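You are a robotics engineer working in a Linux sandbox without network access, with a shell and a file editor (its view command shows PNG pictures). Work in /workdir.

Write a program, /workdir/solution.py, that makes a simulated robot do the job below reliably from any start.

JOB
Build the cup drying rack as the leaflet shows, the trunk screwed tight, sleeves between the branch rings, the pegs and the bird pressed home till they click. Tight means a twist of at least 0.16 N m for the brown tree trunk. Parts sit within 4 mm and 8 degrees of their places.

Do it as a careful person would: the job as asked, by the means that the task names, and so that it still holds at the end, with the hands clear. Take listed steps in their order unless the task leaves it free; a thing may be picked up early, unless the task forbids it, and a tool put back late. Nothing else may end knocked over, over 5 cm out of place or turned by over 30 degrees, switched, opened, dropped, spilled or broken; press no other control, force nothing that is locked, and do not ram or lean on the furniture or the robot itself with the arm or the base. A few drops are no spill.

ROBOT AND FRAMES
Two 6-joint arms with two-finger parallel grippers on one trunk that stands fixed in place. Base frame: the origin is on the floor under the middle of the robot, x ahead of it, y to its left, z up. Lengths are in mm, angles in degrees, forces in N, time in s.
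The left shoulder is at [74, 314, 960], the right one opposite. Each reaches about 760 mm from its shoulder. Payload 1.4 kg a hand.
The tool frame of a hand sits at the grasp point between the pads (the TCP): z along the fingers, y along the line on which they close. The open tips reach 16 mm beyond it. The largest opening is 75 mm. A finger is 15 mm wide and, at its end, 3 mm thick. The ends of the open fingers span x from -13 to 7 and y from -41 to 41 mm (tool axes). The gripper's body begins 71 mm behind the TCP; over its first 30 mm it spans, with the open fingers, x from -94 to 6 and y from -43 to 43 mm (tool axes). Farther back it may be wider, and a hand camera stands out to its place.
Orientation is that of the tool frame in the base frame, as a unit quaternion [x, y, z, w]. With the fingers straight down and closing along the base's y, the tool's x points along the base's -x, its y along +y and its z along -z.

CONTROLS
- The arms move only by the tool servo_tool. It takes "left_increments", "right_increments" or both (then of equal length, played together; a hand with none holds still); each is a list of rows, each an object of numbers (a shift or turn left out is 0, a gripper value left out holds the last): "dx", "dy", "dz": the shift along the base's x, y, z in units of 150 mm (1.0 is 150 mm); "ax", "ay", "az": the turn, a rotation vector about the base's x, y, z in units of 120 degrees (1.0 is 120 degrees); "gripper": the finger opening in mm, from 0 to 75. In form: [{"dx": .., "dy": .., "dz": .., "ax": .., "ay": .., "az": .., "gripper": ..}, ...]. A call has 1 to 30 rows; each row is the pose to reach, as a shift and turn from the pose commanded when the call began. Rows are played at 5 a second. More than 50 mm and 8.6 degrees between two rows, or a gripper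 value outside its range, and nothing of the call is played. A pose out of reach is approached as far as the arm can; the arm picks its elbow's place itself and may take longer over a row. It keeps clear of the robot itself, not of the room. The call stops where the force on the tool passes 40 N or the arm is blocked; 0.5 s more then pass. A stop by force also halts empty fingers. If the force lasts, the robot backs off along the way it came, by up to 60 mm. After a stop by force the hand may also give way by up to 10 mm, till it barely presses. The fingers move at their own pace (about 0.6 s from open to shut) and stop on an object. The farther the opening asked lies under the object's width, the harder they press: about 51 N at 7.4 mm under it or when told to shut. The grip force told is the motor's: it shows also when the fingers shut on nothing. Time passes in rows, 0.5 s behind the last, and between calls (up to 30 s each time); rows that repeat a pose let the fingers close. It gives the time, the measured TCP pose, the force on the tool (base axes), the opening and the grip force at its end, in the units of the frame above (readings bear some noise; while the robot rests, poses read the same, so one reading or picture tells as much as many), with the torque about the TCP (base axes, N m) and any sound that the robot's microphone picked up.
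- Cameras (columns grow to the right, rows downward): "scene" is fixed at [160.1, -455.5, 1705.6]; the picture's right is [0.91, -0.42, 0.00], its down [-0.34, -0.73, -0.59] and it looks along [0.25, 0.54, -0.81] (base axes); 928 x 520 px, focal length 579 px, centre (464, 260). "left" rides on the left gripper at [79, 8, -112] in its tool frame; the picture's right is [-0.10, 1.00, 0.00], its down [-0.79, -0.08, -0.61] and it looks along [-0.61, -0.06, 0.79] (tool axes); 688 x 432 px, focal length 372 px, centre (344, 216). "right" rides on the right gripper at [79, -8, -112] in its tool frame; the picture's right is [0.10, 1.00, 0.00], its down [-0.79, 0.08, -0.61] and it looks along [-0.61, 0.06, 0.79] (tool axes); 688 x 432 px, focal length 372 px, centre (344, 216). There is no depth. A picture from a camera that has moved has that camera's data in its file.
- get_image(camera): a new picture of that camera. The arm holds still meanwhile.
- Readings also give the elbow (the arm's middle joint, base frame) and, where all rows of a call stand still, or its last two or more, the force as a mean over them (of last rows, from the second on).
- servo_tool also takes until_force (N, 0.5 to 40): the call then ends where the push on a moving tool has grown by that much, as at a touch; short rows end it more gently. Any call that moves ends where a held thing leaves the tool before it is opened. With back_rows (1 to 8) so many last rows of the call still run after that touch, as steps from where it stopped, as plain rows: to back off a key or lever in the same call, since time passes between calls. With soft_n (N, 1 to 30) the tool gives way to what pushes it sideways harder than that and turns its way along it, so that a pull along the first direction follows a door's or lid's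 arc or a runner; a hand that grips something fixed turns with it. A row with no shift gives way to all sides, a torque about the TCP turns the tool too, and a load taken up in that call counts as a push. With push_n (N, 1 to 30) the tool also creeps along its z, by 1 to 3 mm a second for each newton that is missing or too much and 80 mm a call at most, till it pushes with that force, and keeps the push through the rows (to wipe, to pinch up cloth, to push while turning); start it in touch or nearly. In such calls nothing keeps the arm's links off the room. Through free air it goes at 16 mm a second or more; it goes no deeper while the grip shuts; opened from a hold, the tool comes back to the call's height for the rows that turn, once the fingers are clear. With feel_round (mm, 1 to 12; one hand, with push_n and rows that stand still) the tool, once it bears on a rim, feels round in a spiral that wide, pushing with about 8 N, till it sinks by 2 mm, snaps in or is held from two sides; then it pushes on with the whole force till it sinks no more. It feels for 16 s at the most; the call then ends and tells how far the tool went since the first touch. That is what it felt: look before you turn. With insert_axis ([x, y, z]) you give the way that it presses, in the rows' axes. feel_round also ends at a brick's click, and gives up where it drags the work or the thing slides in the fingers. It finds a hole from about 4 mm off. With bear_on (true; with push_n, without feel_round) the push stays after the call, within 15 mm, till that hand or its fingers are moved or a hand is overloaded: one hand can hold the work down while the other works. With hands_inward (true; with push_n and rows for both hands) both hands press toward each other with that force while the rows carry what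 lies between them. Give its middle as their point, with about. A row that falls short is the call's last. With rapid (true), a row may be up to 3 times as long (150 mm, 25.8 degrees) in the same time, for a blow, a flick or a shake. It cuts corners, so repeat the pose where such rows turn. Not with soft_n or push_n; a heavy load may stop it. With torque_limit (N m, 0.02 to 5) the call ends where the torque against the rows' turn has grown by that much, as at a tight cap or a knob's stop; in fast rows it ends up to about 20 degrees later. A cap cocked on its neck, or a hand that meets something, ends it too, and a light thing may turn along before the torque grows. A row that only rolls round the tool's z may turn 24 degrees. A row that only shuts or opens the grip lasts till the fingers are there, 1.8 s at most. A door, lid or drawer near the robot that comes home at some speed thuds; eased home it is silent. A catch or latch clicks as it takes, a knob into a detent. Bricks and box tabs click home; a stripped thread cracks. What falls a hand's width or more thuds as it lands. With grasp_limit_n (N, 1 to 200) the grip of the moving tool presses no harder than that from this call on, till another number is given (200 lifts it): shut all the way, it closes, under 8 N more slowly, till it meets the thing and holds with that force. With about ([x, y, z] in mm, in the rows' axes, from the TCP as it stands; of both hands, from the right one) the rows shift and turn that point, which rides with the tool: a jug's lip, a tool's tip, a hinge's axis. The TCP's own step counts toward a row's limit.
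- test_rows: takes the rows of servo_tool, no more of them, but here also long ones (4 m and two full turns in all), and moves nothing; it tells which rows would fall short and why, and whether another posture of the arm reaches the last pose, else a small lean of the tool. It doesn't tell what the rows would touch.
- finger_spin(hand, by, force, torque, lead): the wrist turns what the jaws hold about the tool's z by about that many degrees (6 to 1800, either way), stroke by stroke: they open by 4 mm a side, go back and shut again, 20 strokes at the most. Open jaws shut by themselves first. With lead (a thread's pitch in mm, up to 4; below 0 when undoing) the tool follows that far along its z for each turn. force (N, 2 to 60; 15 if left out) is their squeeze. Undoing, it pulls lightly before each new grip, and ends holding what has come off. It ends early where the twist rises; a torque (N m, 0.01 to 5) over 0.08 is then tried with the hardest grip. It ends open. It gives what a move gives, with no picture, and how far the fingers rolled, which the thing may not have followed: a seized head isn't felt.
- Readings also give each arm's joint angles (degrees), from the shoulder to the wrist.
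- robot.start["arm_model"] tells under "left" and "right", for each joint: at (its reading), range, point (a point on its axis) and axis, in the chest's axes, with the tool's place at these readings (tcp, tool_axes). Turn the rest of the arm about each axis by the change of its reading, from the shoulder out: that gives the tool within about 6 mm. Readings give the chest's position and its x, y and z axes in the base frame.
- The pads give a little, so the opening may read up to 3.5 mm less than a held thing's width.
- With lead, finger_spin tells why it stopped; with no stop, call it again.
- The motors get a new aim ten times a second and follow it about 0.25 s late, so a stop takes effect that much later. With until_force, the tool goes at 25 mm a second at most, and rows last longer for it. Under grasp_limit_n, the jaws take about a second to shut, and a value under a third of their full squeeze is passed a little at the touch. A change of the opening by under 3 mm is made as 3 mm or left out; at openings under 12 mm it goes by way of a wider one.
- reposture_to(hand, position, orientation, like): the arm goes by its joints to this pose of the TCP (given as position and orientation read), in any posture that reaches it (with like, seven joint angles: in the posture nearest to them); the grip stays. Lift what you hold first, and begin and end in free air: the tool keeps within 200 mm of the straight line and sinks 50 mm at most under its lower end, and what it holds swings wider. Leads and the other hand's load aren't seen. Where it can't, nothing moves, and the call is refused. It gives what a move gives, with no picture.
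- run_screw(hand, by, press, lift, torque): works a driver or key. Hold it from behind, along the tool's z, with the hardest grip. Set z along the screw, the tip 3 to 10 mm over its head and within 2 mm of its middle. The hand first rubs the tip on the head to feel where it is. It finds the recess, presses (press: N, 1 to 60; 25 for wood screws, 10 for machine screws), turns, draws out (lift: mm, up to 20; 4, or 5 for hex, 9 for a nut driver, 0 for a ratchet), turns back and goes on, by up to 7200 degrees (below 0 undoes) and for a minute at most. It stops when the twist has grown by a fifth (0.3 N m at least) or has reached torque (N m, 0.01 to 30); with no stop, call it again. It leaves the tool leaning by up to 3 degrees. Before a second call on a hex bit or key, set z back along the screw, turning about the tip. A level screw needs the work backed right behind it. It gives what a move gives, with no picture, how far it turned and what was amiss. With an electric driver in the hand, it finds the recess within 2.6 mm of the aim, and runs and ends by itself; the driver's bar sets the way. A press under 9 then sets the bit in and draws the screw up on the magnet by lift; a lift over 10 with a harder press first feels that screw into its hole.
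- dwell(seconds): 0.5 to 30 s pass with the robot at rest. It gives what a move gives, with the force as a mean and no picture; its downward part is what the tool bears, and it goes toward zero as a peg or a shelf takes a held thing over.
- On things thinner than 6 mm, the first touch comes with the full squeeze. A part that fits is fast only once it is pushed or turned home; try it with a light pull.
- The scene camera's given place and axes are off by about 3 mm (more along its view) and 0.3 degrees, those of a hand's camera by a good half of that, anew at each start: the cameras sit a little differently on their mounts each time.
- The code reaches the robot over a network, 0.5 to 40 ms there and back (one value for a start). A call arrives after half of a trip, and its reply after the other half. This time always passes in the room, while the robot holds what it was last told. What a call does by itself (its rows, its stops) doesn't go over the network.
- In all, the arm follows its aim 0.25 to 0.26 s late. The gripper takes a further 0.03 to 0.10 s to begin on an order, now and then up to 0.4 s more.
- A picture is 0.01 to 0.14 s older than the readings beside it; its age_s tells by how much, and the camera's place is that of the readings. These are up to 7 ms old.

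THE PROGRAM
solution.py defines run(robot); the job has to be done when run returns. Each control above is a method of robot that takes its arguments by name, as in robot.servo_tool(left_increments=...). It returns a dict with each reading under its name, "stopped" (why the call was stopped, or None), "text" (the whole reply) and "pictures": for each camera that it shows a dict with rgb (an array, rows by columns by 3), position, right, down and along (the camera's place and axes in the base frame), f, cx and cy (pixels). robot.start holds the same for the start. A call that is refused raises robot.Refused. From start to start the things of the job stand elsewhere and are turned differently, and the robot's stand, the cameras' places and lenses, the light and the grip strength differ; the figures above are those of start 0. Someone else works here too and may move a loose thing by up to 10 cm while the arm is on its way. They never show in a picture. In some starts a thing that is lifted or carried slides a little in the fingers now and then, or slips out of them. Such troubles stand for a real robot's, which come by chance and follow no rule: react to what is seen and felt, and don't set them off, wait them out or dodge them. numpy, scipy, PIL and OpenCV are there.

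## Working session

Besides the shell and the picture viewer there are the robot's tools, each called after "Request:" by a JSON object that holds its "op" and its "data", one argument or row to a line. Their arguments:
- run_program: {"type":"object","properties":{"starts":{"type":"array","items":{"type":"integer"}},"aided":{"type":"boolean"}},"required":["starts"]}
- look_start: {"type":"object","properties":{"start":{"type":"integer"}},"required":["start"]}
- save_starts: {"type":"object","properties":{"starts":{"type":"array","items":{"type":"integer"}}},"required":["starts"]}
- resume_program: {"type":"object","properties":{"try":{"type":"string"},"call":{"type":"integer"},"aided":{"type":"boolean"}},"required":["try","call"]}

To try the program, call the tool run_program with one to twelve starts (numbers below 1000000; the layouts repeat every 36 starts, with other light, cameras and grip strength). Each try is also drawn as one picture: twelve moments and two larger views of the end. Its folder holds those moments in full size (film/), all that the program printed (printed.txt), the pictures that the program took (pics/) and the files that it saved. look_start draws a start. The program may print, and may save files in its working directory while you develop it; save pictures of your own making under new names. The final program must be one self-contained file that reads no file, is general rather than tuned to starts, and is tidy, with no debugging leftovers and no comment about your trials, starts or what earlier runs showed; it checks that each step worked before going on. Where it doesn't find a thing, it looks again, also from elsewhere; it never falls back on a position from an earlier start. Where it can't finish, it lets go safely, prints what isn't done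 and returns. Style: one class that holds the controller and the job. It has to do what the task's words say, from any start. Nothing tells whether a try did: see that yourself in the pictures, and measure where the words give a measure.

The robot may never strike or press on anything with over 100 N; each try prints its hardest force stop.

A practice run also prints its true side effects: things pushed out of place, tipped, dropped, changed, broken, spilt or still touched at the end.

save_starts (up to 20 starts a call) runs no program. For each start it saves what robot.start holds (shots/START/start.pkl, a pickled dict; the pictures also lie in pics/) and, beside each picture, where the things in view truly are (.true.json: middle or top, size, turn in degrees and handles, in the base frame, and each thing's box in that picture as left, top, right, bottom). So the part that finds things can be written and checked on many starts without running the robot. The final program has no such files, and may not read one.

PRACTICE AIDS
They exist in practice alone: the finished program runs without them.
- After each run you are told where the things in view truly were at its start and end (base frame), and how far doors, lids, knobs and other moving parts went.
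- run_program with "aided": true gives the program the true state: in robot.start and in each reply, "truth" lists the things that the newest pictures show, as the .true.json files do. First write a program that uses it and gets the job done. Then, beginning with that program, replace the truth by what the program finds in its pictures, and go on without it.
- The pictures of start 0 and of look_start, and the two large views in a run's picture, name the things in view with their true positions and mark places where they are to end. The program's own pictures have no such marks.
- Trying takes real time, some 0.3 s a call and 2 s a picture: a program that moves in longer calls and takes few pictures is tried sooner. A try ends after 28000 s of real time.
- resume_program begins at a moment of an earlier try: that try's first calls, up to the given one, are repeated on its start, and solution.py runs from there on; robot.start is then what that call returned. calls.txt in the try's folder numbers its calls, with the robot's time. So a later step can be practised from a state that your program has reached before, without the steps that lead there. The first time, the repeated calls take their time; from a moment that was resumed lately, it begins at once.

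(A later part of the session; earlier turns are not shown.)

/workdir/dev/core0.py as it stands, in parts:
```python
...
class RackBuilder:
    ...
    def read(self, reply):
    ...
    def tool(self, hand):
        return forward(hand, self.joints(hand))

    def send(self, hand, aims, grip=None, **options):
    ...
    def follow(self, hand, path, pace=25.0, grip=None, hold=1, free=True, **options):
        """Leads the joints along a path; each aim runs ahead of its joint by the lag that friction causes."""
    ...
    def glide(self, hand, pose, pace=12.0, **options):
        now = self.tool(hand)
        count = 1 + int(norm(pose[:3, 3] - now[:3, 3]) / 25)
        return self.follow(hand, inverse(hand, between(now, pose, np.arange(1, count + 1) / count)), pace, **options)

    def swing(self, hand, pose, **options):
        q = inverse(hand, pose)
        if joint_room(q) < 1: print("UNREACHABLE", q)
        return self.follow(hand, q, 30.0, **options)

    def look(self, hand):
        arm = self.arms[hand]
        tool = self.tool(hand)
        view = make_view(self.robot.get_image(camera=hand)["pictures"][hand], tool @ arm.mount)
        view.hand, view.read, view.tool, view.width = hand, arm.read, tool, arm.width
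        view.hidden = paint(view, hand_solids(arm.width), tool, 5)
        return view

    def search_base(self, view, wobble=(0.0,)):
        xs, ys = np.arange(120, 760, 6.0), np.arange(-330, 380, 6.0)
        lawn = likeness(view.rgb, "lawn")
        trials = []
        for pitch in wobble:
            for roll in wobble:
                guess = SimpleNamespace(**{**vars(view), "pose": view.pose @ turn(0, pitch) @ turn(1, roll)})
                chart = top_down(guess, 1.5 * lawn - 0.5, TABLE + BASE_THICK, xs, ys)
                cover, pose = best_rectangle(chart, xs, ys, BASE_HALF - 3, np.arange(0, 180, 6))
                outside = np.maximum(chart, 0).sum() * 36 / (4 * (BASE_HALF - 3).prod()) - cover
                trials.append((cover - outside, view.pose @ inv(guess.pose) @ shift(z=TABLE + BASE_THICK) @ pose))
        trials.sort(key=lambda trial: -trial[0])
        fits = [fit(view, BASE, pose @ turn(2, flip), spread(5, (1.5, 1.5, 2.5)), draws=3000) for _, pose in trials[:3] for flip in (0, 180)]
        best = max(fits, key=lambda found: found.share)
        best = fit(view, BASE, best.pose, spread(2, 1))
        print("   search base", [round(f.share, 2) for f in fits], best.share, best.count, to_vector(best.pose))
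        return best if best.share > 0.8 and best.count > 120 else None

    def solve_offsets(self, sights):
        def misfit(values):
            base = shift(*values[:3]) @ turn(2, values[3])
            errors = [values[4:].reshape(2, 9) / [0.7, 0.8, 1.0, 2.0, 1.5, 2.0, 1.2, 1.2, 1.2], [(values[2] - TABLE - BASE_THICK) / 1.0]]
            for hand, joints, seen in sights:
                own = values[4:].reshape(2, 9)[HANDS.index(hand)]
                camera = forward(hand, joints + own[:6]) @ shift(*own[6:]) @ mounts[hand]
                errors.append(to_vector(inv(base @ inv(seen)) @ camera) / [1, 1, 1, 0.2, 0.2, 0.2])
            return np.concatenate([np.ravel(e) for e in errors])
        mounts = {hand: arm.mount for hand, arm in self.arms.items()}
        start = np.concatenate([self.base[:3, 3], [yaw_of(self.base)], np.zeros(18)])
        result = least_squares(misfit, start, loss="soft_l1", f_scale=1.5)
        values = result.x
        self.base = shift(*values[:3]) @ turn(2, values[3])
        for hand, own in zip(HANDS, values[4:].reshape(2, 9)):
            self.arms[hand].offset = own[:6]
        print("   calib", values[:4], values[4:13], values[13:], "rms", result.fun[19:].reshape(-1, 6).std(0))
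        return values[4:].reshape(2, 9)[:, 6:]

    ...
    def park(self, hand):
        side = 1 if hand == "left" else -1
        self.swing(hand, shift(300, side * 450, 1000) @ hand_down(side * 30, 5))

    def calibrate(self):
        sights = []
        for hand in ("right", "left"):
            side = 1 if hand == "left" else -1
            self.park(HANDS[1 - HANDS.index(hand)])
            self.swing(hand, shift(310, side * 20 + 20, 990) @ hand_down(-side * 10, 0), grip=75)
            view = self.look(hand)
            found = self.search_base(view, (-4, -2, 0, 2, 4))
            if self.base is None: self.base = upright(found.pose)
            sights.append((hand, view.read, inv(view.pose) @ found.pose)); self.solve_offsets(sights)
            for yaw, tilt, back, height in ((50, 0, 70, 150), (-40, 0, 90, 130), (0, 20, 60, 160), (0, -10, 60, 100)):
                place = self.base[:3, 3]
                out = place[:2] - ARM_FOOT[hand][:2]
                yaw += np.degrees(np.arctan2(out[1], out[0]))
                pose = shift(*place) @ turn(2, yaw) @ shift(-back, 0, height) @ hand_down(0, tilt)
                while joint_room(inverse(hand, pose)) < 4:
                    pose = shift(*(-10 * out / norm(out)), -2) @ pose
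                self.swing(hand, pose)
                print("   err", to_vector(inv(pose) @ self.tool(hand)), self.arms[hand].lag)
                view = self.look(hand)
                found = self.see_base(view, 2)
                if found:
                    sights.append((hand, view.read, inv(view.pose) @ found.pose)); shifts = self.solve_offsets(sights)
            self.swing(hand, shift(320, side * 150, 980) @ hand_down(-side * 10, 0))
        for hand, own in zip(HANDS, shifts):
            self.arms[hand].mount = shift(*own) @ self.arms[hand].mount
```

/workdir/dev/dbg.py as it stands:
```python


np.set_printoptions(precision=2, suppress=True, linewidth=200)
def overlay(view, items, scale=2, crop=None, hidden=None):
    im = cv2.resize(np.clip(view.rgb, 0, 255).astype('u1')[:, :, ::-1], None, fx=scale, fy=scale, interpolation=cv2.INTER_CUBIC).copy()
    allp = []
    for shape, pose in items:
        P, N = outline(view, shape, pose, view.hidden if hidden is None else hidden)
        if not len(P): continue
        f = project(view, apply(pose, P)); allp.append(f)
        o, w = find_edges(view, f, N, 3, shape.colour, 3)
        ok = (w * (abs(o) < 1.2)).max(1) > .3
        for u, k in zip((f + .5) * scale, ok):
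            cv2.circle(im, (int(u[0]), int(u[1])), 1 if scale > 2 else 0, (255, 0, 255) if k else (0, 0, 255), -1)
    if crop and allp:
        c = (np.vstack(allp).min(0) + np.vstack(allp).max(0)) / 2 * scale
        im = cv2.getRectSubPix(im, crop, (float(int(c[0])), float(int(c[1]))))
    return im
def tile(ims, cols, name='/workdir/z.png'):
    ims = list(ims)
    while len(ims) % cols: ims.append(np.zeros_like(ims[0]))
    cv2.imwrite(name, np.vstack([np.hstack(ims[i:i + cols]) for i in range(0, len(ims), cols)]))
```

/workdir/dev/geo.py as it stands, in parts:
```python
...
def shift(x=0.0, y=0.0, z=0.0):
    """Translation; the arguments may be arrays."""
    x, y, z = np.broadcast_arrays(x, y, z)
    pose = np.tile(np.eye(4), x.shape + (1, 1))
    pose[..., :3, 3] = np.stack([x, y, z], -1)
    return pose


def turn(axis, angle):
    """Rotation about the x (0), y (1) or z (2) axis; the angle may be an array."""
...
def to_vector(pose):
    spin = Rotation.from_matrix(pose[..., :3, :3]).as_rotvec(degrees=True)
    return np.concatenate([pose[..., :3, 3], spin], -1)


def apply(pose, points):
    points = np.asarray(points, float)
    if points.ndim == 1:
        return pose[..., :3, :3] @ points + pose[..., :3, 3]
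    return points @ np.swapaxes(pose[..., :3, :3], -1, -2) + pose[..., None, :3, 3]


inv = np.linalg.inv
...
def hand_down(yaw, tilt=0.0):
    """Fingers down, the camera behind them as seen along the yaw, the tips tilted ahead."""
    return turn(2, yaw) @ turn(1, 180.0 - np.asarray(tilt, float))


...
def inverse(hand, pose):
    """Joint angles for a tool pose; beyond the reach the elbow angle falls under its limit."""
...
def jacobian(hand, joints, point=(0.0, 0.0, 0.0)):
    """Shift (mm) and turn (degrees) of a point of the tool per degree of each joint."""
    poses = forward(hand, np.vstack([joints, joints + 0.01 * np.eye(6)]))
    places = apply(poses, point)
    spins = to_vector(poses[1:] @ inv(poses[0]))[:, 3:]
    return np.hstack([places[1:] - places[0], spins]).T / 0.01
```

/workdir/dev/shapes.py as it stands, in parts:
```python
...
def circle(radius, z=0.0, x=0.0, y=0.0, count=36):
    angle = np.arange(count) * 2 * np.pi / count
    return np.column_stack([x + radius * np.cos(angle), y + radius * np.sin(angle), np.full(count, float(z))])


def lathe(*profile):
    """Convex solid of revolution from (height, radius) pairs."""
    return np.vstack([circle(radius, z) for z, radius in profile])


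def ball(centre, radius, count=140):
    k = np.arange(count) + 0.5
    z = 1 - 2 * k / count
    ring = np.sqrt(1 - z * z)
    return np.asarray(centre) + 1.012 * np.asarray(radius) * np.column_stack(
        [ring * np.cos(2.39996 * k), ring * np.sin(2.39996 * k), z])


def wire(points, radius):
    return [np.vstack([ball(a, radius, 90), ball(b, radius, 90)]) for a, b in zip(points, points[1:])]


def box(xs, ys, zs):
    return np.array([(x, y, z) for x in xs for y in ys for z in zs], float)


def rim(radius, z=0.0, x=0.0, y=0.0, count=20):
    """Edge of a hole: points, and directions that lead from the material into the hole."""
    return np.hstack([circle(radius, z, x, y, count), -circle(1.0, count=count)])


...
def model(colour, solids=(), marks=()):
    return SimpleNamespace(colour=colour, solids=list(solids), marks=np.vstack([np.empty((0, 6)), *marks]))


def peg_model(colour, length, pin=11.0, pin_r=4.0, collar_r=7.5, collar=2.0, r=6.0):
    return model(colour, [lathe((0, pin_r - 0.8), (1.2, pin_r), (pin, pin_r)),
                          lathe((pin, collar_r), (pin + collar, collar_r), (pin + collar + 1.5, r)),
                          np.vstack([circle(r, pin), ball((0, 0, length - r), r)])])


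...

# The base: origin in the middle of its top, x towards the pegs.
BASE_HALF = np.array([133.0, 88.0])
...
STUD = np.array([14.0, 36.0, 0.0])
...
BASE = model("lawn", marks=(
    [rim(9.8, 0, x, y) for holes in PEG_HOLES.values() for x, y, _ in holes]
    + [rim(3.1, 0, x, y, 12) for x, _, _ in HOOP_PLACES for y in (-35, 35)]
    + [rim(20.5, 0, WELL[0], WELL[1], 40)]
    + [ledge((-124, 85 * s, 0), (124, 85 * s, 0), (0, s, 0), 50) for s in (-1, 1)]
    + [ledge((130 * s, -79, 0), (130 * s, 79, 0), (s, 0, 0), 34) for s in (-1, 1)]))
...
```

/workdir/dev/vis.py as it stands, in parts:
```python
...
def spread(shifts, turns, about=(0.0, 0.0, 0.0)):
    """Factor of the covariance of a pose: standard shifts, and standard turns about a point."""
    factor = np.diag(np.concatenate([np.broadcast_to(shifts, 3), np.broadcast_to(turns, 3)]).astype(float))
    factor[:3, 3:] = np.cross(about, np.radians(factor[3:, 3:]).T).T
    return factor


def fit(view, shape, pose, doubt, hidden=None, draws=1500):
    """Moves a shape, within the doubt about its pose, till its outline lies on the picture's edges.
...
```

View /workdir/z.png

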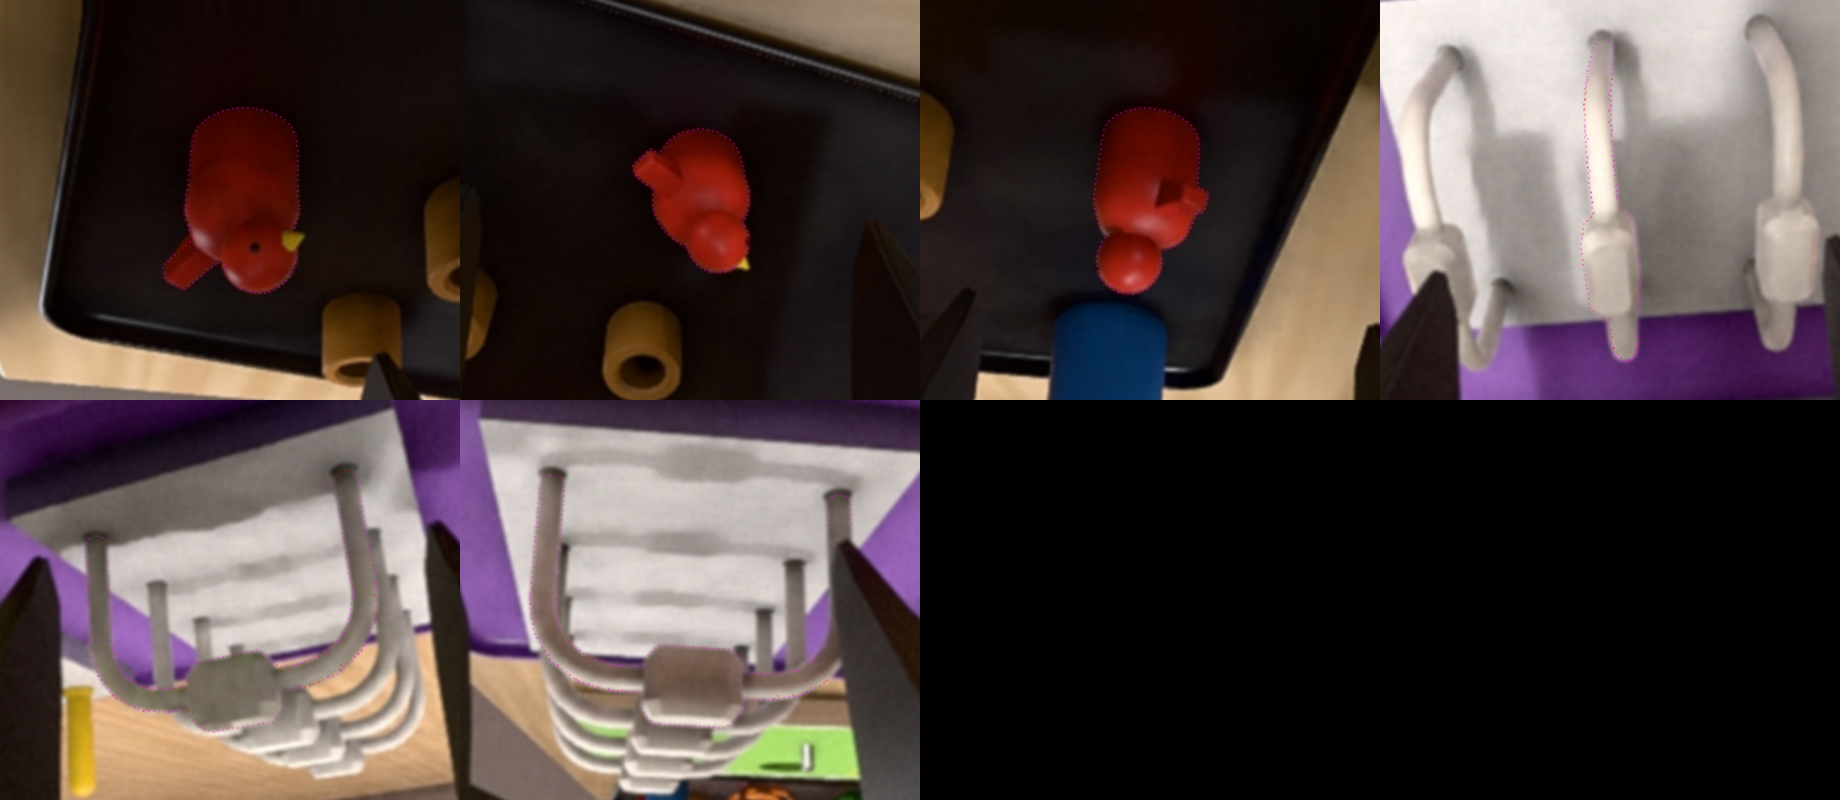

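```bash
cd /workdir; head -8 runs/007_start4/calls.txt | cut -c1-200; tail -3 runs/007_start4/calls.txt | cut -c1-200; head -50 runs/007_start4/printed.txt | cut -c1-220; python3 - <<'E'
import json,glob
for s in range(36):
    t=json.load(open(f'/workdir/shots/{s}/pics/000_scene.true.json'))['things']
    d={}
    for f in glob.glob(f'/workdir/shots/{s}/pics/*.true.json'):
        for x in json.load(open(f))['things']: d.setdefault(x['name'],[]).append(x)
    g=lambda n:[int(v) for v in d[n][0]['centre'][:2]]+[int(d[n][0]['yaw'])] if n in d else None
    hp=sorted(set((int(x['centre'][0]),int(x['centre'][1])) for x in d.get('white plate hoop',[])),key=lambda p:p[1])
    print(s,g('green rack base'),'hoops',hp[:1],hp[-1:],'holder',g('blue spoon holder'),'or',g('medium orange branch ring'),'gr',g('large green branch ring'),'pk',g('small pink branch ring'))
E
```

```text
1 1.8 s servo_tool
2 3.4 s servo_tool
3 3.4 s get_image
4 8.7 s servo_tool
5 8.8 s get_image
6 12.4 s servo_tool
7 12.5 s get_image
8 15.0 s servo_tool
112 195.2 s servo_tool
113 195.2 s get_image
114 197.2 s servo_tool
UNREACHABLE [46.36 37.35 52.54 90.11  0.   36.36]
   search base [np.float64(1.0), np.float64(0.44), np.float64(1.0), np.float64(0.43), np.float64(1.0), np.float64(0.44)] 1.0 327 [343.52  -2.24 766.98   0.97   4.16  -3.17]
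   calib [374.15  -6.7  765.13  -3.25] [-0.  0.  0. -0.  0. -0.  0. -0. -0.] [-0.    0.28  0.07 -2.39  3.72 -0.18  0.02 -0.    0.18] rms [0. 0. 0. 0. 0. 0.]
   err [-0.63 -0.9   1.95 -0.29  0.13  0.51] [0.32 1.55 0.85 1.25 1.09 0.75]
   calib [376.18  -6.74 765.11  -2.85] [ 0. -0. -0. -0.  0.  0. -0. -0. -0.] [-0.    0.19  0.27 -2.39  3.73 -0.5  -1.68  0.16  0.25] rms [0.54 0.09 0.13 0.57 0.21 0.23]
   err [-1.59  0.39 -0.19 -0.25 -0.01 -0.46] [0.34 1.57 0.89 1.25 1.09 0.83]
   calib [375.98  -6.02 765.34  -3.54] [ 0.  0.  0. -0.  0.  0. -0.  0.  0.] [-0.    0.36 -0.01 -2.21  3.87  0.22 -2.3   0.81  0.46] rms [0.51 0.21 0.77 0.1  0.81 0.42]
   err [-0.83  2.12 -1.36 -0.31  0.03  0.26] [0.36 1.57 0.94 1.29 1.09 0.88]
   calib [375.93  -6.37 765.37  -3.6 ] [-0. -0. -0. -0. -0.  0.  0.  0.  0.] [-0.    0.26  0.15 -2.27  3.83  0.21 -2.28  1.09  0.41] rms [0.63 0.29 0.76 0.29 0.91 0.46]
   err [ 2.52 -1.16  2.23  0.47  0.26 -0.31] [0.36 1.62 1.06 1.35 1.04 0.85]
   calib [375.68  -6.78 765.6   -3.43] [ 0.  0. -0.  0. -0.  0. -0. -0.  0.] [-0.    0.17  0.25 -2.31  3.78  0.05 -2.45  0.99  0.25] rms [0.63 0.67 0.75 0.41 0.88 0.53]
   search base [np.float64(1.0), np.float64(0.34), np.float64(1.0), np.float64(0.35), np.float64(1.0), np.float64(0.34)] 1.0 371 [353.81  14.41 762.29   0.34   2.56   3.64]
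   calib [366.53   3.45 765.5   -1.47] [-1.05 -0.   -0.57 -1.57 -1.45  4.02 -0.13 -0.29 -0.1 ] [ 1.8   0.26  0.15 -2.3   3.78 -0.09 -2.51  1.02  0.21] rms [0.55 0.67 0.67 0.39 0.86 0.45]
   err [-0.43  0.77 -0.45 -0.16 -0.18  0.36] [0.31 1.36 0.66 1.14 1.12 0.81]
   calib [366.05   3.9  765.68  -1.45] [-0.84  0.06 -0.78 -1.2  -1.76  4.07 -0.21 -1.03  0.09] [ 1.89  0.25  0.13 -2.27  3.78 -0.03 -2.52  1.08  0.19] rms [0.56 0.82 0.68 0.37 1.23 0.55]
   err [-1.36  0.63  1.7  -0.01  0.06 -0.72] [0.32 1.42 0.7  1.13 1.13 0.9 ]
   calib [366.94   3.08 765.59  -1.66] [-0.76  0.02 -0.58 -1.25 -1.68  4.35 -0.85 -2.36  0.  ] [ 1.73  0.27  0.12 -2.28  3.78  0.01 -2.53  1.11  0.19] rms [0.52 0.73 0.61 0.5  1.16 0.56]
   err [-1.88  0.66 -1.39  0.53 -0.25  0.15] [0.36 1.41 0.75 1.15 1.13 0.96]
   calib [367.27   3.57 765.52  -2.11] [-0.64  0.02 -0.41 -1.36 -1.77  4.92 -0.6  -2.12 -0.45] [ 1.72  0.39 -0.03 -2.25  3.79  0.44 -2.64  1.46  0.13] rms [0.59 0.82 0.57 0.64 1.1  0.73]
   err [ 0.93  0.93  2.88 -0.29  0.18 -0.36] [0.36 1.42 0.84 1.21 1.09 0.92]
   calib [367.35   3.95 765.69  -2.43] [-0.55  0.02 -0.42 -1.42 -1.67  5.33 -0.76 -1.84 -0.73] [ 1.73  0.45 -0.15 -2.19  3.81  0.77 -2.71  1.72  0.07] rms [0.7  0.89 0.59 0.74 1.02 0.82]
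holder [ 1.34  0.03  3.02 -0.12  0.55  0.  ]
orange [ 0.03  0.98  0.64 -0.11  0.12  0.24]
orange [ 1.61  1.72  2.06 -0.64  0.14 -0.02]
green [-1.39  1.47 -1.43 -0.05 -0.28  0.09]
green [ 0.93 -1.39  0.54  0.26  0.12  0.35]
pink [-0.46  0.04  0.28 -0.01 -0.21 -0.1 ]
pink [ 0.6  -0.71  0.25  0.17 -0.14 -0.03]
sleeve [-0.44 -1.83  1.4   0.4  -0.27 -0.31]
bird [-0.07 -0.4   1.8   0.48 -0.34  0.07]
bird [ 0.84 -0.72  0.13 -0.1   0.25 -0.34]
bird [-0.26  1.27  0.96 -0.97 -0.32  0.04]
trunk [-0.97  1.86  0.11 -0.06 -0.01 -0.11]
trunk [-0.76 -0.21  0.36 -0.05 -0.16 -0.14]
pegs [1.82 0.3  0.46 0.07 0.32 0.06]
pegs [-0.2  -0.1   0.81 -0.2  -0.05 -0.37]
hoops [ 1.12 -1.52  0.29  0.27  0.29  0.32]
hoops [ 0.36  3.08  0.85 -0.24 -0.22  4.44]
UNREACHABLE [ 27.08  18.08 114.56  69.28  27.99 130.61]
hoops [ -2.06  -6.78   0.33   0.4   -0.12 -10.05]
UNREACHABLE [-7.38 14.82 81.47 93.71 -0.11  0.61]
tray [-0.61 -0.17 -0.61 -0.1  -0.08 -0.35]
stud [ 0.4  -0.12  0.88  0.04 -0.15  0.23]
well [-2.11 -0.21 -2.86  0.28 -0.53 -0.11]
holes [-1.78 -0.22 -1.76 -0.06 -0.25  0.23]
0 [470, 69, 145] hoops [(398, 287)] [(399, 407)] holder [379, -145, 91] or [472, -153, 91] gr [574, -155, 91] pk [499, -272, 91]
1 [507, -27, -96] hoops [(398, 207)] [(406, 327)] holder [352, -236, 88] or [444, -250, 88] gr [546, -259, 88] pk [463, -371, 88]
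2 [440, -49, -179] hoops [(406, 140)] [(406, 260)] holder [342, -283, 89] or [435, -294, 89] gr [537, -301, 89] pk [462, -404, -176]
3 [520, 72, -149] hoops [(456, 290)] [(456, 410)] holder [407, -132, 89] or [500, -145, 89] gr [602, -152, 89] pk [521, -265, 89]
4 [360, 2, -2] hoops [(292, 217)] [(309, 336)] holder [278, -214, 80] or [368, -241, 80] gr [469, -283, 178] pk [370, -363, 80]
5 [364, 64, -160] hoops [(290, 280)] [(288, 400)] holder [281, -131, 88] or [373, -144, 88] gr [475, -152, 88] pk [393, -265, 88]
6 [418, 62, 25] hoops [(349, 278)] [(347, 398)] holder [305, -149, 88] or [397, -162, 88] gr [499, -170, 88] pk [420, -297, -81]
7 [409, 72, 163] hoops [(365, 293)] [(363, 413)] holder [323, -121, 83] or [414, -142, 83] gr [515, -158, 83] pk [424, -264, 83]
8 [488, 10, -171] hoops [(390, 241)] [(394, 361)] holder [344, -188, 90] or [437, -197, 90] gr [539, -201, 90] pk [462, -317, 90]
9 [390, 125, -92] hoops [(328, 337)] [(330, 457)] holder [300, -79, 88] or [392, -92, 88] gr [494, -102, 88] pk [423, -218, -31]
10 [365, 46, 169] hoops [(297, 242)] [(299, 362)] holder [253, -207, 92] or [346, -214, 92] gr [463, -229, -101] pk [374, -333, 92]
11 [490, 31, -83] hoops [(456, 240)] [(456, 360)] holder [432, -187, 88] or [524, -199, 88] gr [626, -207, 88] pk [548, -305, -99]
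12 [524, 59, 28] hoops [(438, 293)] [(444, 412)] holder [422, -156, 93] or [516, -161, 93] gr [618, -160, 93] pk [546, -279, 93]
13 [518, 23, 167] hoops [(462, 233)] [(463, 353)] holder [395, -190, 90] or [488, -200, 90] gr [590, -206, 90] pk [511, -321, 90]
14 [459, 124, 105] hoops [(406, 340)] [(406, 460)] holder [367, -96, 89] or [460, -108, 89] gr [562, -115, 89] pk [477, -209, -144]
15 [417, 123, 84] hoops [(388, 346)] [(389, 466)] holder [366, -95, 90] or [459, -105, 90] gr [561, -110, 90] pk [483, -225, 90]
16 [416, -79, -146] hoops [(350, 137)] [(351, 257)] holder [319, -300, 90] or [412, -310, 90] gr [528, -326, 171] pk [436, -430, 90]
17 [532, 14, 82] hoops [(444, 271)] [(463, 390)] holder [411, -207, 91] or [504, -215, 91] gr [615, -197, -8] pk [531, -334, 91]
18 [459, 77, -32] hoops [(397, 318)] [(413, 437)] holder [357, -136, 88] or [450, -150, 88] gr [551, -159, 88] pk [484, -277, -44]
19 [520, 53, -2] hoops [(458, 395)] [(463, 434)] holder [425, -135, 88] or [517, -149, 88] gr [619, -158, 88] pk [537, -270, 88]
20 [424, 4, 7] hoops [(329, 245)] [(334, 365)] holder [316, -177, 86] or [408, -193, 86] gr [509, -205, 86] pk [424, -315, 86]
21 [520, 39, 11] hoops [(456, 290)] [(456, 410)] holder [399, -154, 94] or [492, -158, 94] gr [609, -143, -111] pk [524, -277, 94]
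22 [515, 90, 167] hoops [(456, 290)] [(456, 410)] holder [401, -111, 92] or [494, -118, 92] gr [596, -120, 92] pk [522, -237, 92]
23 [415, -17, -168] hoops [(356, 190)] [(356, 310)] holder [308, -216, 88] or [400, -229, 88] gr [502, -237, 88] pk [421, -349, 88]
24 [447, -28, -100] hoops [(351, 189)] [(351, 309)] holder [325, -242, 92] or [418, -249, 92] gr [520, -252, 92] pk [445, -369, 92]
25 [443, -37, -175] hoops [(388, 182)] [(384, 302)] holder [349, -219, 92] or [442, -226, 92] gr [544, -227, 92] pk [470, -345, 92]
26 [365, 25, 81] hoops [(290, 239)] [(291, 359)] holder [259, -181, 90] or [352, -192, 90] gr [454, -198, 90] pk [375, -312, 90]
27 [400, 26, -98] hoops [(342, 263)] [(356, 382)] holder [314, -180, 88] or [406, -194, 88] gr [508, -203, 88] pk [425, -315, 88]
28 [403, 115, -75] hoops [(398, 354)] [(405, 473)] holder [366, -95, 90] or [459, -105, 90] gr [561, -110, 90] pk [473, -206, -151]
29 [366, 93, 7] hoops [(306, 290)] [(306, 410)] holder [260, -114, 95] or [354, -116, 95] gr [456, -112, 95] pk [388, -234, 95]
30 [437, 6, 7] hoops [(351, 223)] [(344, 343)] holder [316, -195, 90] or [409, -205, 90] gr [521, -227, -119] pk [433, -325, 90]
31 [437, 54, -8] hoops [(337, 297)] [(345, 417)] holder [329, -119, 89] or [421, -131, 89] gr [523, -139, 89] pk [442, -252, 89]
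32 [475, 97, 168] hoops [(406, 340)] [(406, 460)] holder [345, -79, 90] or [438, -89, 90] gr [540, -93, 90] pk [470, -190, 57]
33 [317, -76, -74] hoops [(306, 140)] [(306, 260)] holder [271, -303, 93] or [365, -309, 93] gr [467, -309, 93] pk [395, -427, 93]
34 [355, -25, -88] hoops [(291, 199)] [(297, 318)] holder [271, -250, 93] or [364, -256, 93] gr [466, -256, 93] pk [411, -354, 6]
35 [369, 56, -89] hoops [(354, 314)] [(368, 434)] holder [316, -145, 90] or [409, -155, 90] gr [511, -160, 90] pk [433, -275, 90]
```

```bash
cd /workdir; python3 - <<'E'
s=open('dev/shapes.py').read()
a=s.index('def peg_model'); b=s.index('# The base: origin')
s=s[:a]+'''def peg_model(colour, length, pin=10.3, pin_r=4.0, collar_r=7.3, collar=2.5, r=5.95, planted=False):
    solids = [lathe((pin, collar_r), (pin + collar, collar_r)), np.vstack([circle(r, pin), ball((0, 0, length - r), r)])]
    return model(colour, solids + ([] if planted else [lathe((0, pin_r - 0.8), (1.2, pin_r), (pin, pin_r))]))


def trunk_model(foot_r=14.0, grip=14.0, cone_r=10.6, shoulder=80.0, r=5.8, top=168.0):
    return model("brown", [lathe((0, foot_r), (grip, foot_r), (shoulder, cone_r)),
                           lathe((shoulder, r), (top - 1.5, r), (top, r - 1.5))])


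def ring_model(colour, reach, elbow=0.75, hub_r=14.0, hub=12.2, root_z=5.5, elbow_z=9.5, tip_z=22.5, r=3.05, tip_r=4.0, hole=6.3):
    solids = [lathe((0, hub_r), (hub, hub_r))]
    for angle in (45, 135, 225, 315):
        path = apply(turn(2, angle), [(hub_r - 1, 0, root_z), (elbow * reach, 0, elbow_z), (reach, 0, tip_z)])
        solids += wire(path, r) + [ball(path[-1], tip_r)]
    return model(colour, solids, [rim(hole, hub)])


def tube_model(colour, r, height, hole):
    return model(colour, [lathe((0, r), (height, r))], [rim(hole, height, count=30)])


def hoop_model(foot=0.0, r=2.95, bend=18.0, top=62.0, half=6.0, length=11.0, low=54.3, high=70.7, edge=2.7):
    angle = np.radians(np.arange(0, 91, 22.5))
    side = [(0, 35, foot + r)] + [(0, 35 - bend + bend * np.cos(a), top - bend + bend * np.sin(a)) for a in angle]
    path = np.array(side + [(0, -y, z) for _, y, z in side[::-1]])
    low, high = np.array([-half, -length, low]), np.array([half, length, high])
    block = np.vstack([box(*zip(low + cut, high - cut)) for cut in edge * (1 - np.eye(3))])
    return model("white", wire(path, r) + [block])


def bird_model():
    tail = apply(shift(7, 0, 20.5) @ turn(1, -18), box((0, 12.6), (-2.9, 2.9), (-2, 2)))
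    return model("red", [np.vstack([lathe((0, 11), (14, 11)), ball((0, 0, 15.5), 11.4, 300)]),
                         ball((-5.2, 0, 28.2), 7.1), tail])


'''+s[b:]
open('dev/shapes.py','w').write(s)
E
cat > dev/harness.py <<'E'


import pickle, os, glob, time
class Counted:
    def __init__(self, robot, n=0):
        self._r, self.n, self.start, self.Refused = robot, n, robot.start, robot.Refused
    def __getattr__(self, name):
        f = getattr(self._r, name)
        def call(*a, **k):
            self.n += 1
            return f(*a, **k)
        return call
def checkpoint(B, tag=''):
    d = {k: v for k, v in B.__dict__.items() if k not in ('robot', 'reply')}
    pickle.dump(d, open(f'state_{B.robot.n}.pkl', 'wb')); print('CHECKPOINT', B.robot.n, tag)
def restore(cls, robot, folder, n):
    B = cls.__new__(cls); B.__dict__.update(pickle.load(open(f'/workdir/runs/{folder}/state_{n}.pkl', 'rb')))
    B.robot = Counted(robot, n); B.read(robot.start); return B
LOG = []
def keep(v, **more):
    w = SimpleNamespace(**{**vars(v), **more}); w.rgb = w.rgb.astype('f2'); LOG.append(w); pickle.dump(LOG, open('views.pkl', 'wb')); return v
def save(name, ims, cols=3): tile(ims, cols, name + '.png')
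E
cat > dev/e5.py <<'E'
def run(robot):
    B=RackBuilder(Counted(robot)); B.calibrate(); B.park('right'); h='left'; arm=B.arms[h]
    T=B.base@shift(-60,0,40); T=shift(*T[:3,3])@hand_down(-40,10)
    B.swing(h,T,grip=0,hold=3); checkpoint(B,'calibrated')
    D=[]
    def rec(tag):
        r=B.reply; D.append((tag,arm.read.copy(),arm.sent.copy(),np.array(r[h+'_ft_force']),np.array(r[h+'_moment'])))
        print(tag,'d',arm.sent-arm.read,'F',D[-1][3],D[-1][4],'pos',B.tool(h)[:3,3],r['stopped'])
    def raw(q,n=3,hold=3):
        A=list(np.linspace(arm.aim,q,n+1)[1:])+[q]*hold; ok=B.send(h,A); arm.sent=q.copy(); return ok
    B.glide(h,shift(z=-22)@T,hold=2); arm.sent=arm.aim.copy(); rec('above')
    B.glide(h,shift(z=-28)@T,hold=2,free=False); arm.sent=arm.aim.copy(); rec('touch')
    K=np.array([80,80,80,10,10,10.]); q0=arm.read.copy(); a0=arm.aim.copy()
    def dq(F):
        J=jacobian(h,q0+arm.offset,(0,0,16))[:3]*180/np.pi/1000
        return np.degrees(J.T@np.array(F,float)/K)
    for F in ([0,0,-4],[0,0,-8],[0,0,-12],[0,0,-18],[0,0,-24],[0,0,-30],[0,0,-18],[3,0,-18],[-3,0,-18],[0,3,-18],[0,-3,-18],[0,0,-10],[0,0,0]):
        raw(a0+dq(F)); rec(str(F))
    pickle.dump(D,open('press.pkl','wb'))
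    B.glide(h,T); keep(B.look(h))
E
cat > dev/mk.sh <<'E'
#!/bin/bash
cd /workdir; cat dev/geo.py dev/shapes.py dev/vis.py dev/core0.py dev/dbg.py dev/harness.py dev/$1.py > solution.py; python3 -c "import ast;ast.parse(open('/workdir/solution.py').read())"
E
chmod +x dev/mk.sh; sed -i 's/        print("   calib"/        0 and print("   calib"/; s/                print("   err"/                0 and print("   err"/; s/        print("   search base"/        0 and print("   search base"/; s/shift(310, side \* 20 + 20, 990) @ hand_down(-side \* 10, 0)/shift(310, side * 20 + 20, 990) @ hand_down(-side * 10, 5)/' dev/core0.py; dev/mk.sh e5
```

```text
(no output)
```

Request:
{"op": "run_program", "data": {
  "starts": [4]
}}

```text
start 4: the program ran to its end; ended at 71 s after 43 calls; force stops 0; side effects: none; picture: runs/008_start4/film.png
truly, at the start (base frame, mm): green rack base middle [360.0, 2.0, 763.0], turned -2.0 degrees; white plate hoop middle [309.0, 336.0, 784.0], turned -98.0 degrees; white plate hoop middle [304.0, 297.0, 784.0], turned -98.0 degrees; white plate hoop middle [298.0, 257.0, 784.0], turned -98.0 degrees; white plate hoop middle [292.0, 217.0, 784.0], turned -98.0 degrees; blue spoon holder middle [278.0, -214.0, 775.0], turned 80.0 degrees; large green branch ring middle [469.0, -283.0, 762.0], turned 178.0 degrees; brown trunk sleeve middle [306.0, -326.0, 759.0], turned 80.0 degrees; medium orange branch ring middle [368.0, -241.0, 762.0], turned 80.0 degrees; brown trunk sleeve middle [296.0, -380.0, 759.0], turned 80.0 degrees; small pink branch ring middle [370.0, -363.0, 762.0], turned 80.0 degrees; short yellow peg middle [430.0, 333.0, 780.0], turned 82.0 degrees; short yellow peg middle [423.0, 284.0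, 780.0], turned 82.0 degrees; short yellow peg middle [416.0, 235.0, 780.0], turned 82.0 degrees; short yellow peg middle [408.0, 185.0, 780.0], turned 82.0 degrees; tall teal peg middle [480.0, 326.0, 803.0], turned 82.0 degrees
truly, at the end (base frame, mm): green rack base middle [360.0, 2.0, 763.0], turned -2.0 degrees; white plate hoop middle [309.0, 336.0, 784.0], turned -98.0 degrees; white plate hoop middle [304.0, 297.0, 784.0], turned -98.0 degrees; white plate hoop middle [298.0, 257.0, 784.0], turned -98.0 degrees; white plate hoop middle [292.0, 217.0, 784.0], turned -98.0 degrees; blue spoon holder middle [278.0, -214.0, 775.0], turned 80.0 degrees; large green branch ring middle [469.0, -283.0, 762.0], turned 178.0 degrees; brown trunk sleeve middle [306.0, -326.0, 759.0], turned 80.0 degrees; medium orange branch ring middle [368.0, -241.0, 762.0], turned 80.0 degrees; brown trunk sleeve middle [296.0, -380.0, 759.0], turned 80.0 degrees; small pink branch ring middle [370.0, -363.0, 762.0], turned 80.0 degrees; short yellow peg middle [408.0, 185.0, 780.0], turned 82.0 degrees; brown tree trunk middle [462.0, -405.0, 835.0], turned 80.0 degrees; red bird middle [249.0, -319.0, 766.0], turned -130.0 degrees; purple tray middle [365.0, 267.0, 753.0], turned -98.0 degrees; black tray middle [368.0, -307.0, 754.0], turned -100.0 degrees
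CHECKPOINT 26 calibrated
above d [ 0.22  1.46  0.84 -1.29 -1.08  0.69] F [-0.3 -0.2  2.4] [0.01 0.11 0.03] pos [307.44   7.29 784.03] None
touch d [-0.24  1.97  0.94 -1.91 -0.9  -0.94] F [0.1 1.2 6.8] [ 0.01  0.04 -0.07] pos [305.73   5.86 781.59] None
[0, 0, -4] d [-0.17  2.91  1.6  -1.96 -0.76 -0.88] F [ 0.4  0.2 11.4] [ 0.06  0.08 -0.12] pos [305.63   6.05 781.1 ] None
[0, 0, -8] d [-0.27  4.02  2.01 -1.81 -0.82 -0.83] F [-0.4  0.2 14.7] [ 0.11  0.04 -0.08] pos [305.74   6.87 780.8 ] None
[0, 0, -12] d [-0.2   5.05  2.53 -1.69 -0.88 -0.9 ] F [ 1.2 -1.2 18.5] [ 0.1   0.04 -0.1 ] pos [305.34   6.75 780.4 ] None
[0, 0, -18] d [-0.23  6.51  3.17 -1.63 -0.91 -0.9 ] F [ 1.1 -0.3 24.1] [ 0.13  0.02 -0.07] pos [304.46   8.47 778.87] None
[0, 0, -24] d [-0.15  7.51  4.05 -1.73 -0.9  -0.82] F [-0.9  1.1 28. ] [ 0.   -0.02 -0.07] pos [302.58  10.17 775.19] None
[0, 0, -30] d [-0.24  8.86  4.9  -1.69 -1.03 -0.9 ] F [-0.4  1.  33.7] [-0.01 -0.08 -0.1 ] pos [302.4   11.28 773.65] None
[0, 0, -18] d [-0.18  6.4   3.59 -1.83 -0.83 -0.74] F [-1.1  2.  24.7] [ 0.   -0.04 -0.08] pos [305.33   7.06 779.59] None
[3, 0, -18] d [ 0.18  6.16  3.   -4.53 -3.13 -0.32] F [-3.8  0.6 24. ] [-0.02  0.08 -0.05] pos [307.45   7.89 779.73] None
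[-3, 0, -18] d [-0.74  6.7   3.74  0.95  1.26 -1.36] F [ 2.8  0.5 25. ] [ 0.02 -0.08 -0.03] pos [302.26   8.66 778.39] None
[0, 3, -18] d [ 0.07  6.75  3.86  1.5  -2.61 -0.35] F [ 0.4 -1.2 24.8] [-0.05 -0.06 -0.05] pos [305.49  11.01 778.48] None
[0, -3, -18] d [-0.64  6.13  2.9  -5.11  0.74 -1.36] F [ 1.1  3.6 25.1] [ 0.19  0.07 -0.01] pos [304.33   5.55 779.84] None
[0, 0, -10] d [-0.24  4.46  2.36 -1.78 -0.85 -0.8 ] F [ 1.  -0.1 18.2] [ 0.06  0.01 -0.1 ] pos [305.73   6.56 780.5 ] None
[0, 0, 0] d [-0.12  2.    0.9  -1.86 -0.72 -0.69] F [-1.1  1.7  9. ] [-0.04  0.02 -0.09] pos [305.41   5.55 781.61] None
```

```bash
cd /workdir; cat > dev/e6.py <<'E'
def run(robot):
    B=restore(RackBuilder,robot,'008_start4',26); h='left'; arm=B.arms[h]; ims=[]
    def see(tag,scale=1.):
        v=keep(B.look(h)); f=fit(v,BASE,B.base,spread((4*scale,4*scale,2),(1,1,2*scale),STUD),draws=3000)
        if f.share>.6: B.base=f.pose
        ims.append(overlay(v,[(BASE,f.pose)],1)); r=B.reply
        print(tag,'share',round(f.share,2),'base',to_vector(f.pose),'rel',to_vector(inv(f.pose)@v.tool@hand_down(0,tilt).T),'w',arm.width,r[h+'_ft_force'],r[h+'_moment']); return f
    tilt=15
    def at(z,yaw): return shift(*apply(B.base,STUD))@shift(z=z)@hand_down(yaw,tilt)
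    B.swing(h,at(50,-30),grip=30,hold=2); see('above')
    B.glide(h,at(18,-30),hold=2); see('down')
    B.send(h,[arm.aim]*4,grip=0); see('shut')
    G=inv(B.tool(h))@B.base
    for tag,d in (('x+',shift(40,0,0)),('x-',shift(-40,0,0)),('y+',shift(0,30,0)),('y-',shift(0,-30,0))):
        T=d@B.tool(h); B.glide(h,T,hold=2,free=False); print('  err',to_vector(T@inv(B.tool(h)))[3:],T[:3,3]-B.tool(h)[:3,3]); B.base=B.tool(h)@G; see(tag)
    for tag,a in (('r+',30),('r-',-30),('r-',-30),('r+',30)):
        p=apply(B.base,STUD); T=shift(*p)@turn(2,a)@shift(*-p)@B.tool(h)
        B.follow(h,inverse(h,shift(*p)@turn(2,np.linspace(0,a,5)[1:])@shift(*-p)@B.tool(h)),12,hold=2,free=False)
        print('  err',to_vector(T@inv(B.tool(h)))[3:],T[:3,3]-B.tool(h)[:3,3]); B.base=B.tool(h)@G; see(tag,2)
    B.send(h,[arm.aim]*3,grip=30); B.glide(h,shift(z=50)@B.tool(h)); see('free')
    save('a',ims,4)
E
dev/mk.sh e6
```

```text
(no output)
```

Request:
{"op": "resume_program", "data": {
  "try": "008_start4",
  "call": 26
}}

```text
start 4: the program ran to its end; ended at 71 s after 25 calls; force stops 0; side effects: none; picture: runs/009_start4/film.png
truly, at the start (base frame, mm): green rack base middle [360.0, 2.0, 763.0], turned -2.0 degrees; white plate hoop middle [309.0, 336.0, 784.0], turned -98.0 degrees; white plate hoop middle [304.0, 297.0, 784.0], turned -98.0 degrees; white plate hoop middle [298.0, 257.0, 784.0], turned -98.0 degrees; white plate hoop middle [292.0, 217.0, 784.0], turned -98.0 degrees; blue spoon holder middle [278.0, -214.0, 775.0], turned 80.0 degrees; large green branch ring middle [469.0, -283.0, 762.0], turned 178.0 degrees; brown trunk sleeve middle [306.0, -326.0, 759.0], turned 80.0 degrees; medium orange branch ring middle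 [368.0, -241.0, 762.0], turned 80.0 degrees; brown trunk sleeve middle [296.0, -380.0, 759.0], turned 80.0 degrees; small pink branch ring middle [370.0, -363.0, 762.0], turned 80.0 degrees; short yellow peg middle [430.0, 333.0, 780.0], turned 82.0 degrees; short yellow peg middle [423.0, 284.0, 780.0], turned 82.0 degrees; short yellow peg middle [416.0, 235.0, 780.0], turned 82.0 degrees; short yellow peg middle [408.0, 185.0, 780.0], turned 82.0 degrees; tall teal peg middle [480.0, 326.0, 803.0], turned 82.0 degrees
truly, at the end (base frame, mm): green rack base middle [355.0, 8.0, 763.0], turned -3.0 degrees; white plate hoop middle [309.0, 336.0, 784.0], turned -98.0 degrees; white plate hoop middle [304.0, 297.0, 784.0], turned -98.0 degrees; white plate hoop middle [298.0, 257.0, 784.0], turned -98.0 degrees; white plate hoop middle [292.0, 217.0, 784.0], turned -98.0 degrees; blue spoon holder middle [278.0, -214.0, 775.0], turned 80.0 degrees; large green branch ring middle [469.0, -283.0, 762.0], turned 178.0 degrees; brown trunk sleeve middle [306.0, -326.0, 759.0], turned 80.0 degrees; medium orange branch ring middle [368.0, -241.0, 762.0], turned 80.0 degrees; brown trunk sleeve middle [296.0, -380.0, 759.0], turned 80.0 degrees; small pink branch ring middle [370.0, -363.0, 762.0], turned 80.0 degrees; tall teal peg middle [458.0, 178.0, 803.0], turned 82.0 degrees; brown tree trunk middle [462.0, -405.0, 835.0], turned 80.0 degrees; red bird middle [249.0, -319.0, 766.0], turned -130.0 degrees; purple tray middle [365.0, 267.0, 753.0], turned -98.0 degrees; black tray middle [368.0, -307.0, 754.0], turned -100.0 degrees
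above share 0.97 base [369.44   4.44 765.37  -0.17  -0.07  -2.17] rel [ 12.74  37.24  51.14   0.     0.13 -27.65] w 29.9 [-4.3, 3.3, 0.9] [-0.04, 0.15, 0.07]
down share 0.96 base [367.76   3.51 764.92   0.04  -0.13  -2.39] rel [ 15.01  35.73  19.68  -0.06   0.01 -27.76] w 29.9 [0.5, -0.4, 2.6] [-0.01, 0.12, 0.01]
shut share 0.96 base [367.88   3.64 764.85   0.03  -0.12  -2.33] rel [ 14.65  35.07  19.65  -0.16  -0.   -27.84] w 7.0 [1.4, -0.2, 5.3] [0.07, 0.17, 0.05]
  err [-1.66 -5.61  1.39] [31.36 -1.4   0.51]
x+ share 0.45 base [375.4    5.19 764.39  -0.4    3.16  -1.78] rel [ 14.95  34.64  20.77   1.2    2.83 -29.7 ] w 7.0 [-11.8, 1.5, 2.7] [0.46, -0.39, 0.04]
  err [ 1.07  4.7  -0.94] [-23.07   1.65  -1.67]
x- share 0.96 base [360.54   3.03 766.42  -0.29   0.17  -0.62] rel [ 14.63  34.86  19.51   0.56   0.85 -29.98] w 7.0 [7.9, -1.9, -2.5] [-0.14, 0.05, -0.06]
  err [1.69 1.26 0.39] [-3.19 14.11  0.38]
y+ share 0.96 base [364.1   18.55 765.84  -0.11   0.06  -0.47] rel [ 14.39  35.25  19.57  -0.94  -0.78 -30.53] w 7.0 [4.3, -6.7, -2.6] [0.34, -0.12, 0.1]
  err [-3.05 -1.06 -0.57] [  1.48 -17.62   0.82]
y- share 0.95 base [361.11   7.26 765.26  -0.24   0.07  -2.43] rel [ 14.73  34.65  19.4    1.84   1.14 -27.99] w 7.0 [-3.4, 9.2, 3.4] [-0.42, 0.37, -0.11]
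  err [-0.04  0.02  0.84] [-1.01 -2.37  0.13]
r+ share 0.06 base [390.26   0.32 763.32   1.65   1.45  26.03] rel [  8.68  45.13  19.71  -0.02  -0.34 -27.29] w 7.0 [-3.0, 5.2, 0.9] [-0.51, 0.17, -0.26]
  err [ 1.18 -0.08 -0.82] [-1.19  2.02 -0.87]
r- share 0.96 base [361.76   8.08 765.96  -0.29  -0.01  -2.67] rel [ 16.02  34.2   19.46   0.74   0.94 -27.78] w 7.0 [4.5, -2.8, 0.3] [-0.15, 0.08, 0.12]
  err [ 0.47 -0.19 -1.16] [-0.1   0.29 -0.22]
r- share 0.07 base [348.17  16.96 765.96   0.38   0.89 -32.57] rel [ 12.35  36.16  19.64   0.1   -0.32 -26.73] w 6.8 [-1.2, 1.8, -4.2] [-0.16, 0.02, 0.25]
  err [-0.31  0.23  1.04] [-2.04 -2.59  0.28]
r+ share 0.97 base [363.28  10.01 765.83  -0.12  -0.04  -2.22] rel [ 16.39  34.05  19.42   0.47   0.57 -28.12] w 7.0 [5.5, -2.9, -0.8] [-0.21, 0.12, -0.22]
free share 0.99 base [363.45   8.98 766.64  -0.24  -0.1   -2.5 ] rel [ 13.92  34.19  65.39   0.44   1.28 -26.45] w 29.9 [-0.1, 0.4, -3.1] [-0.05, -0.03, -0.03]
```

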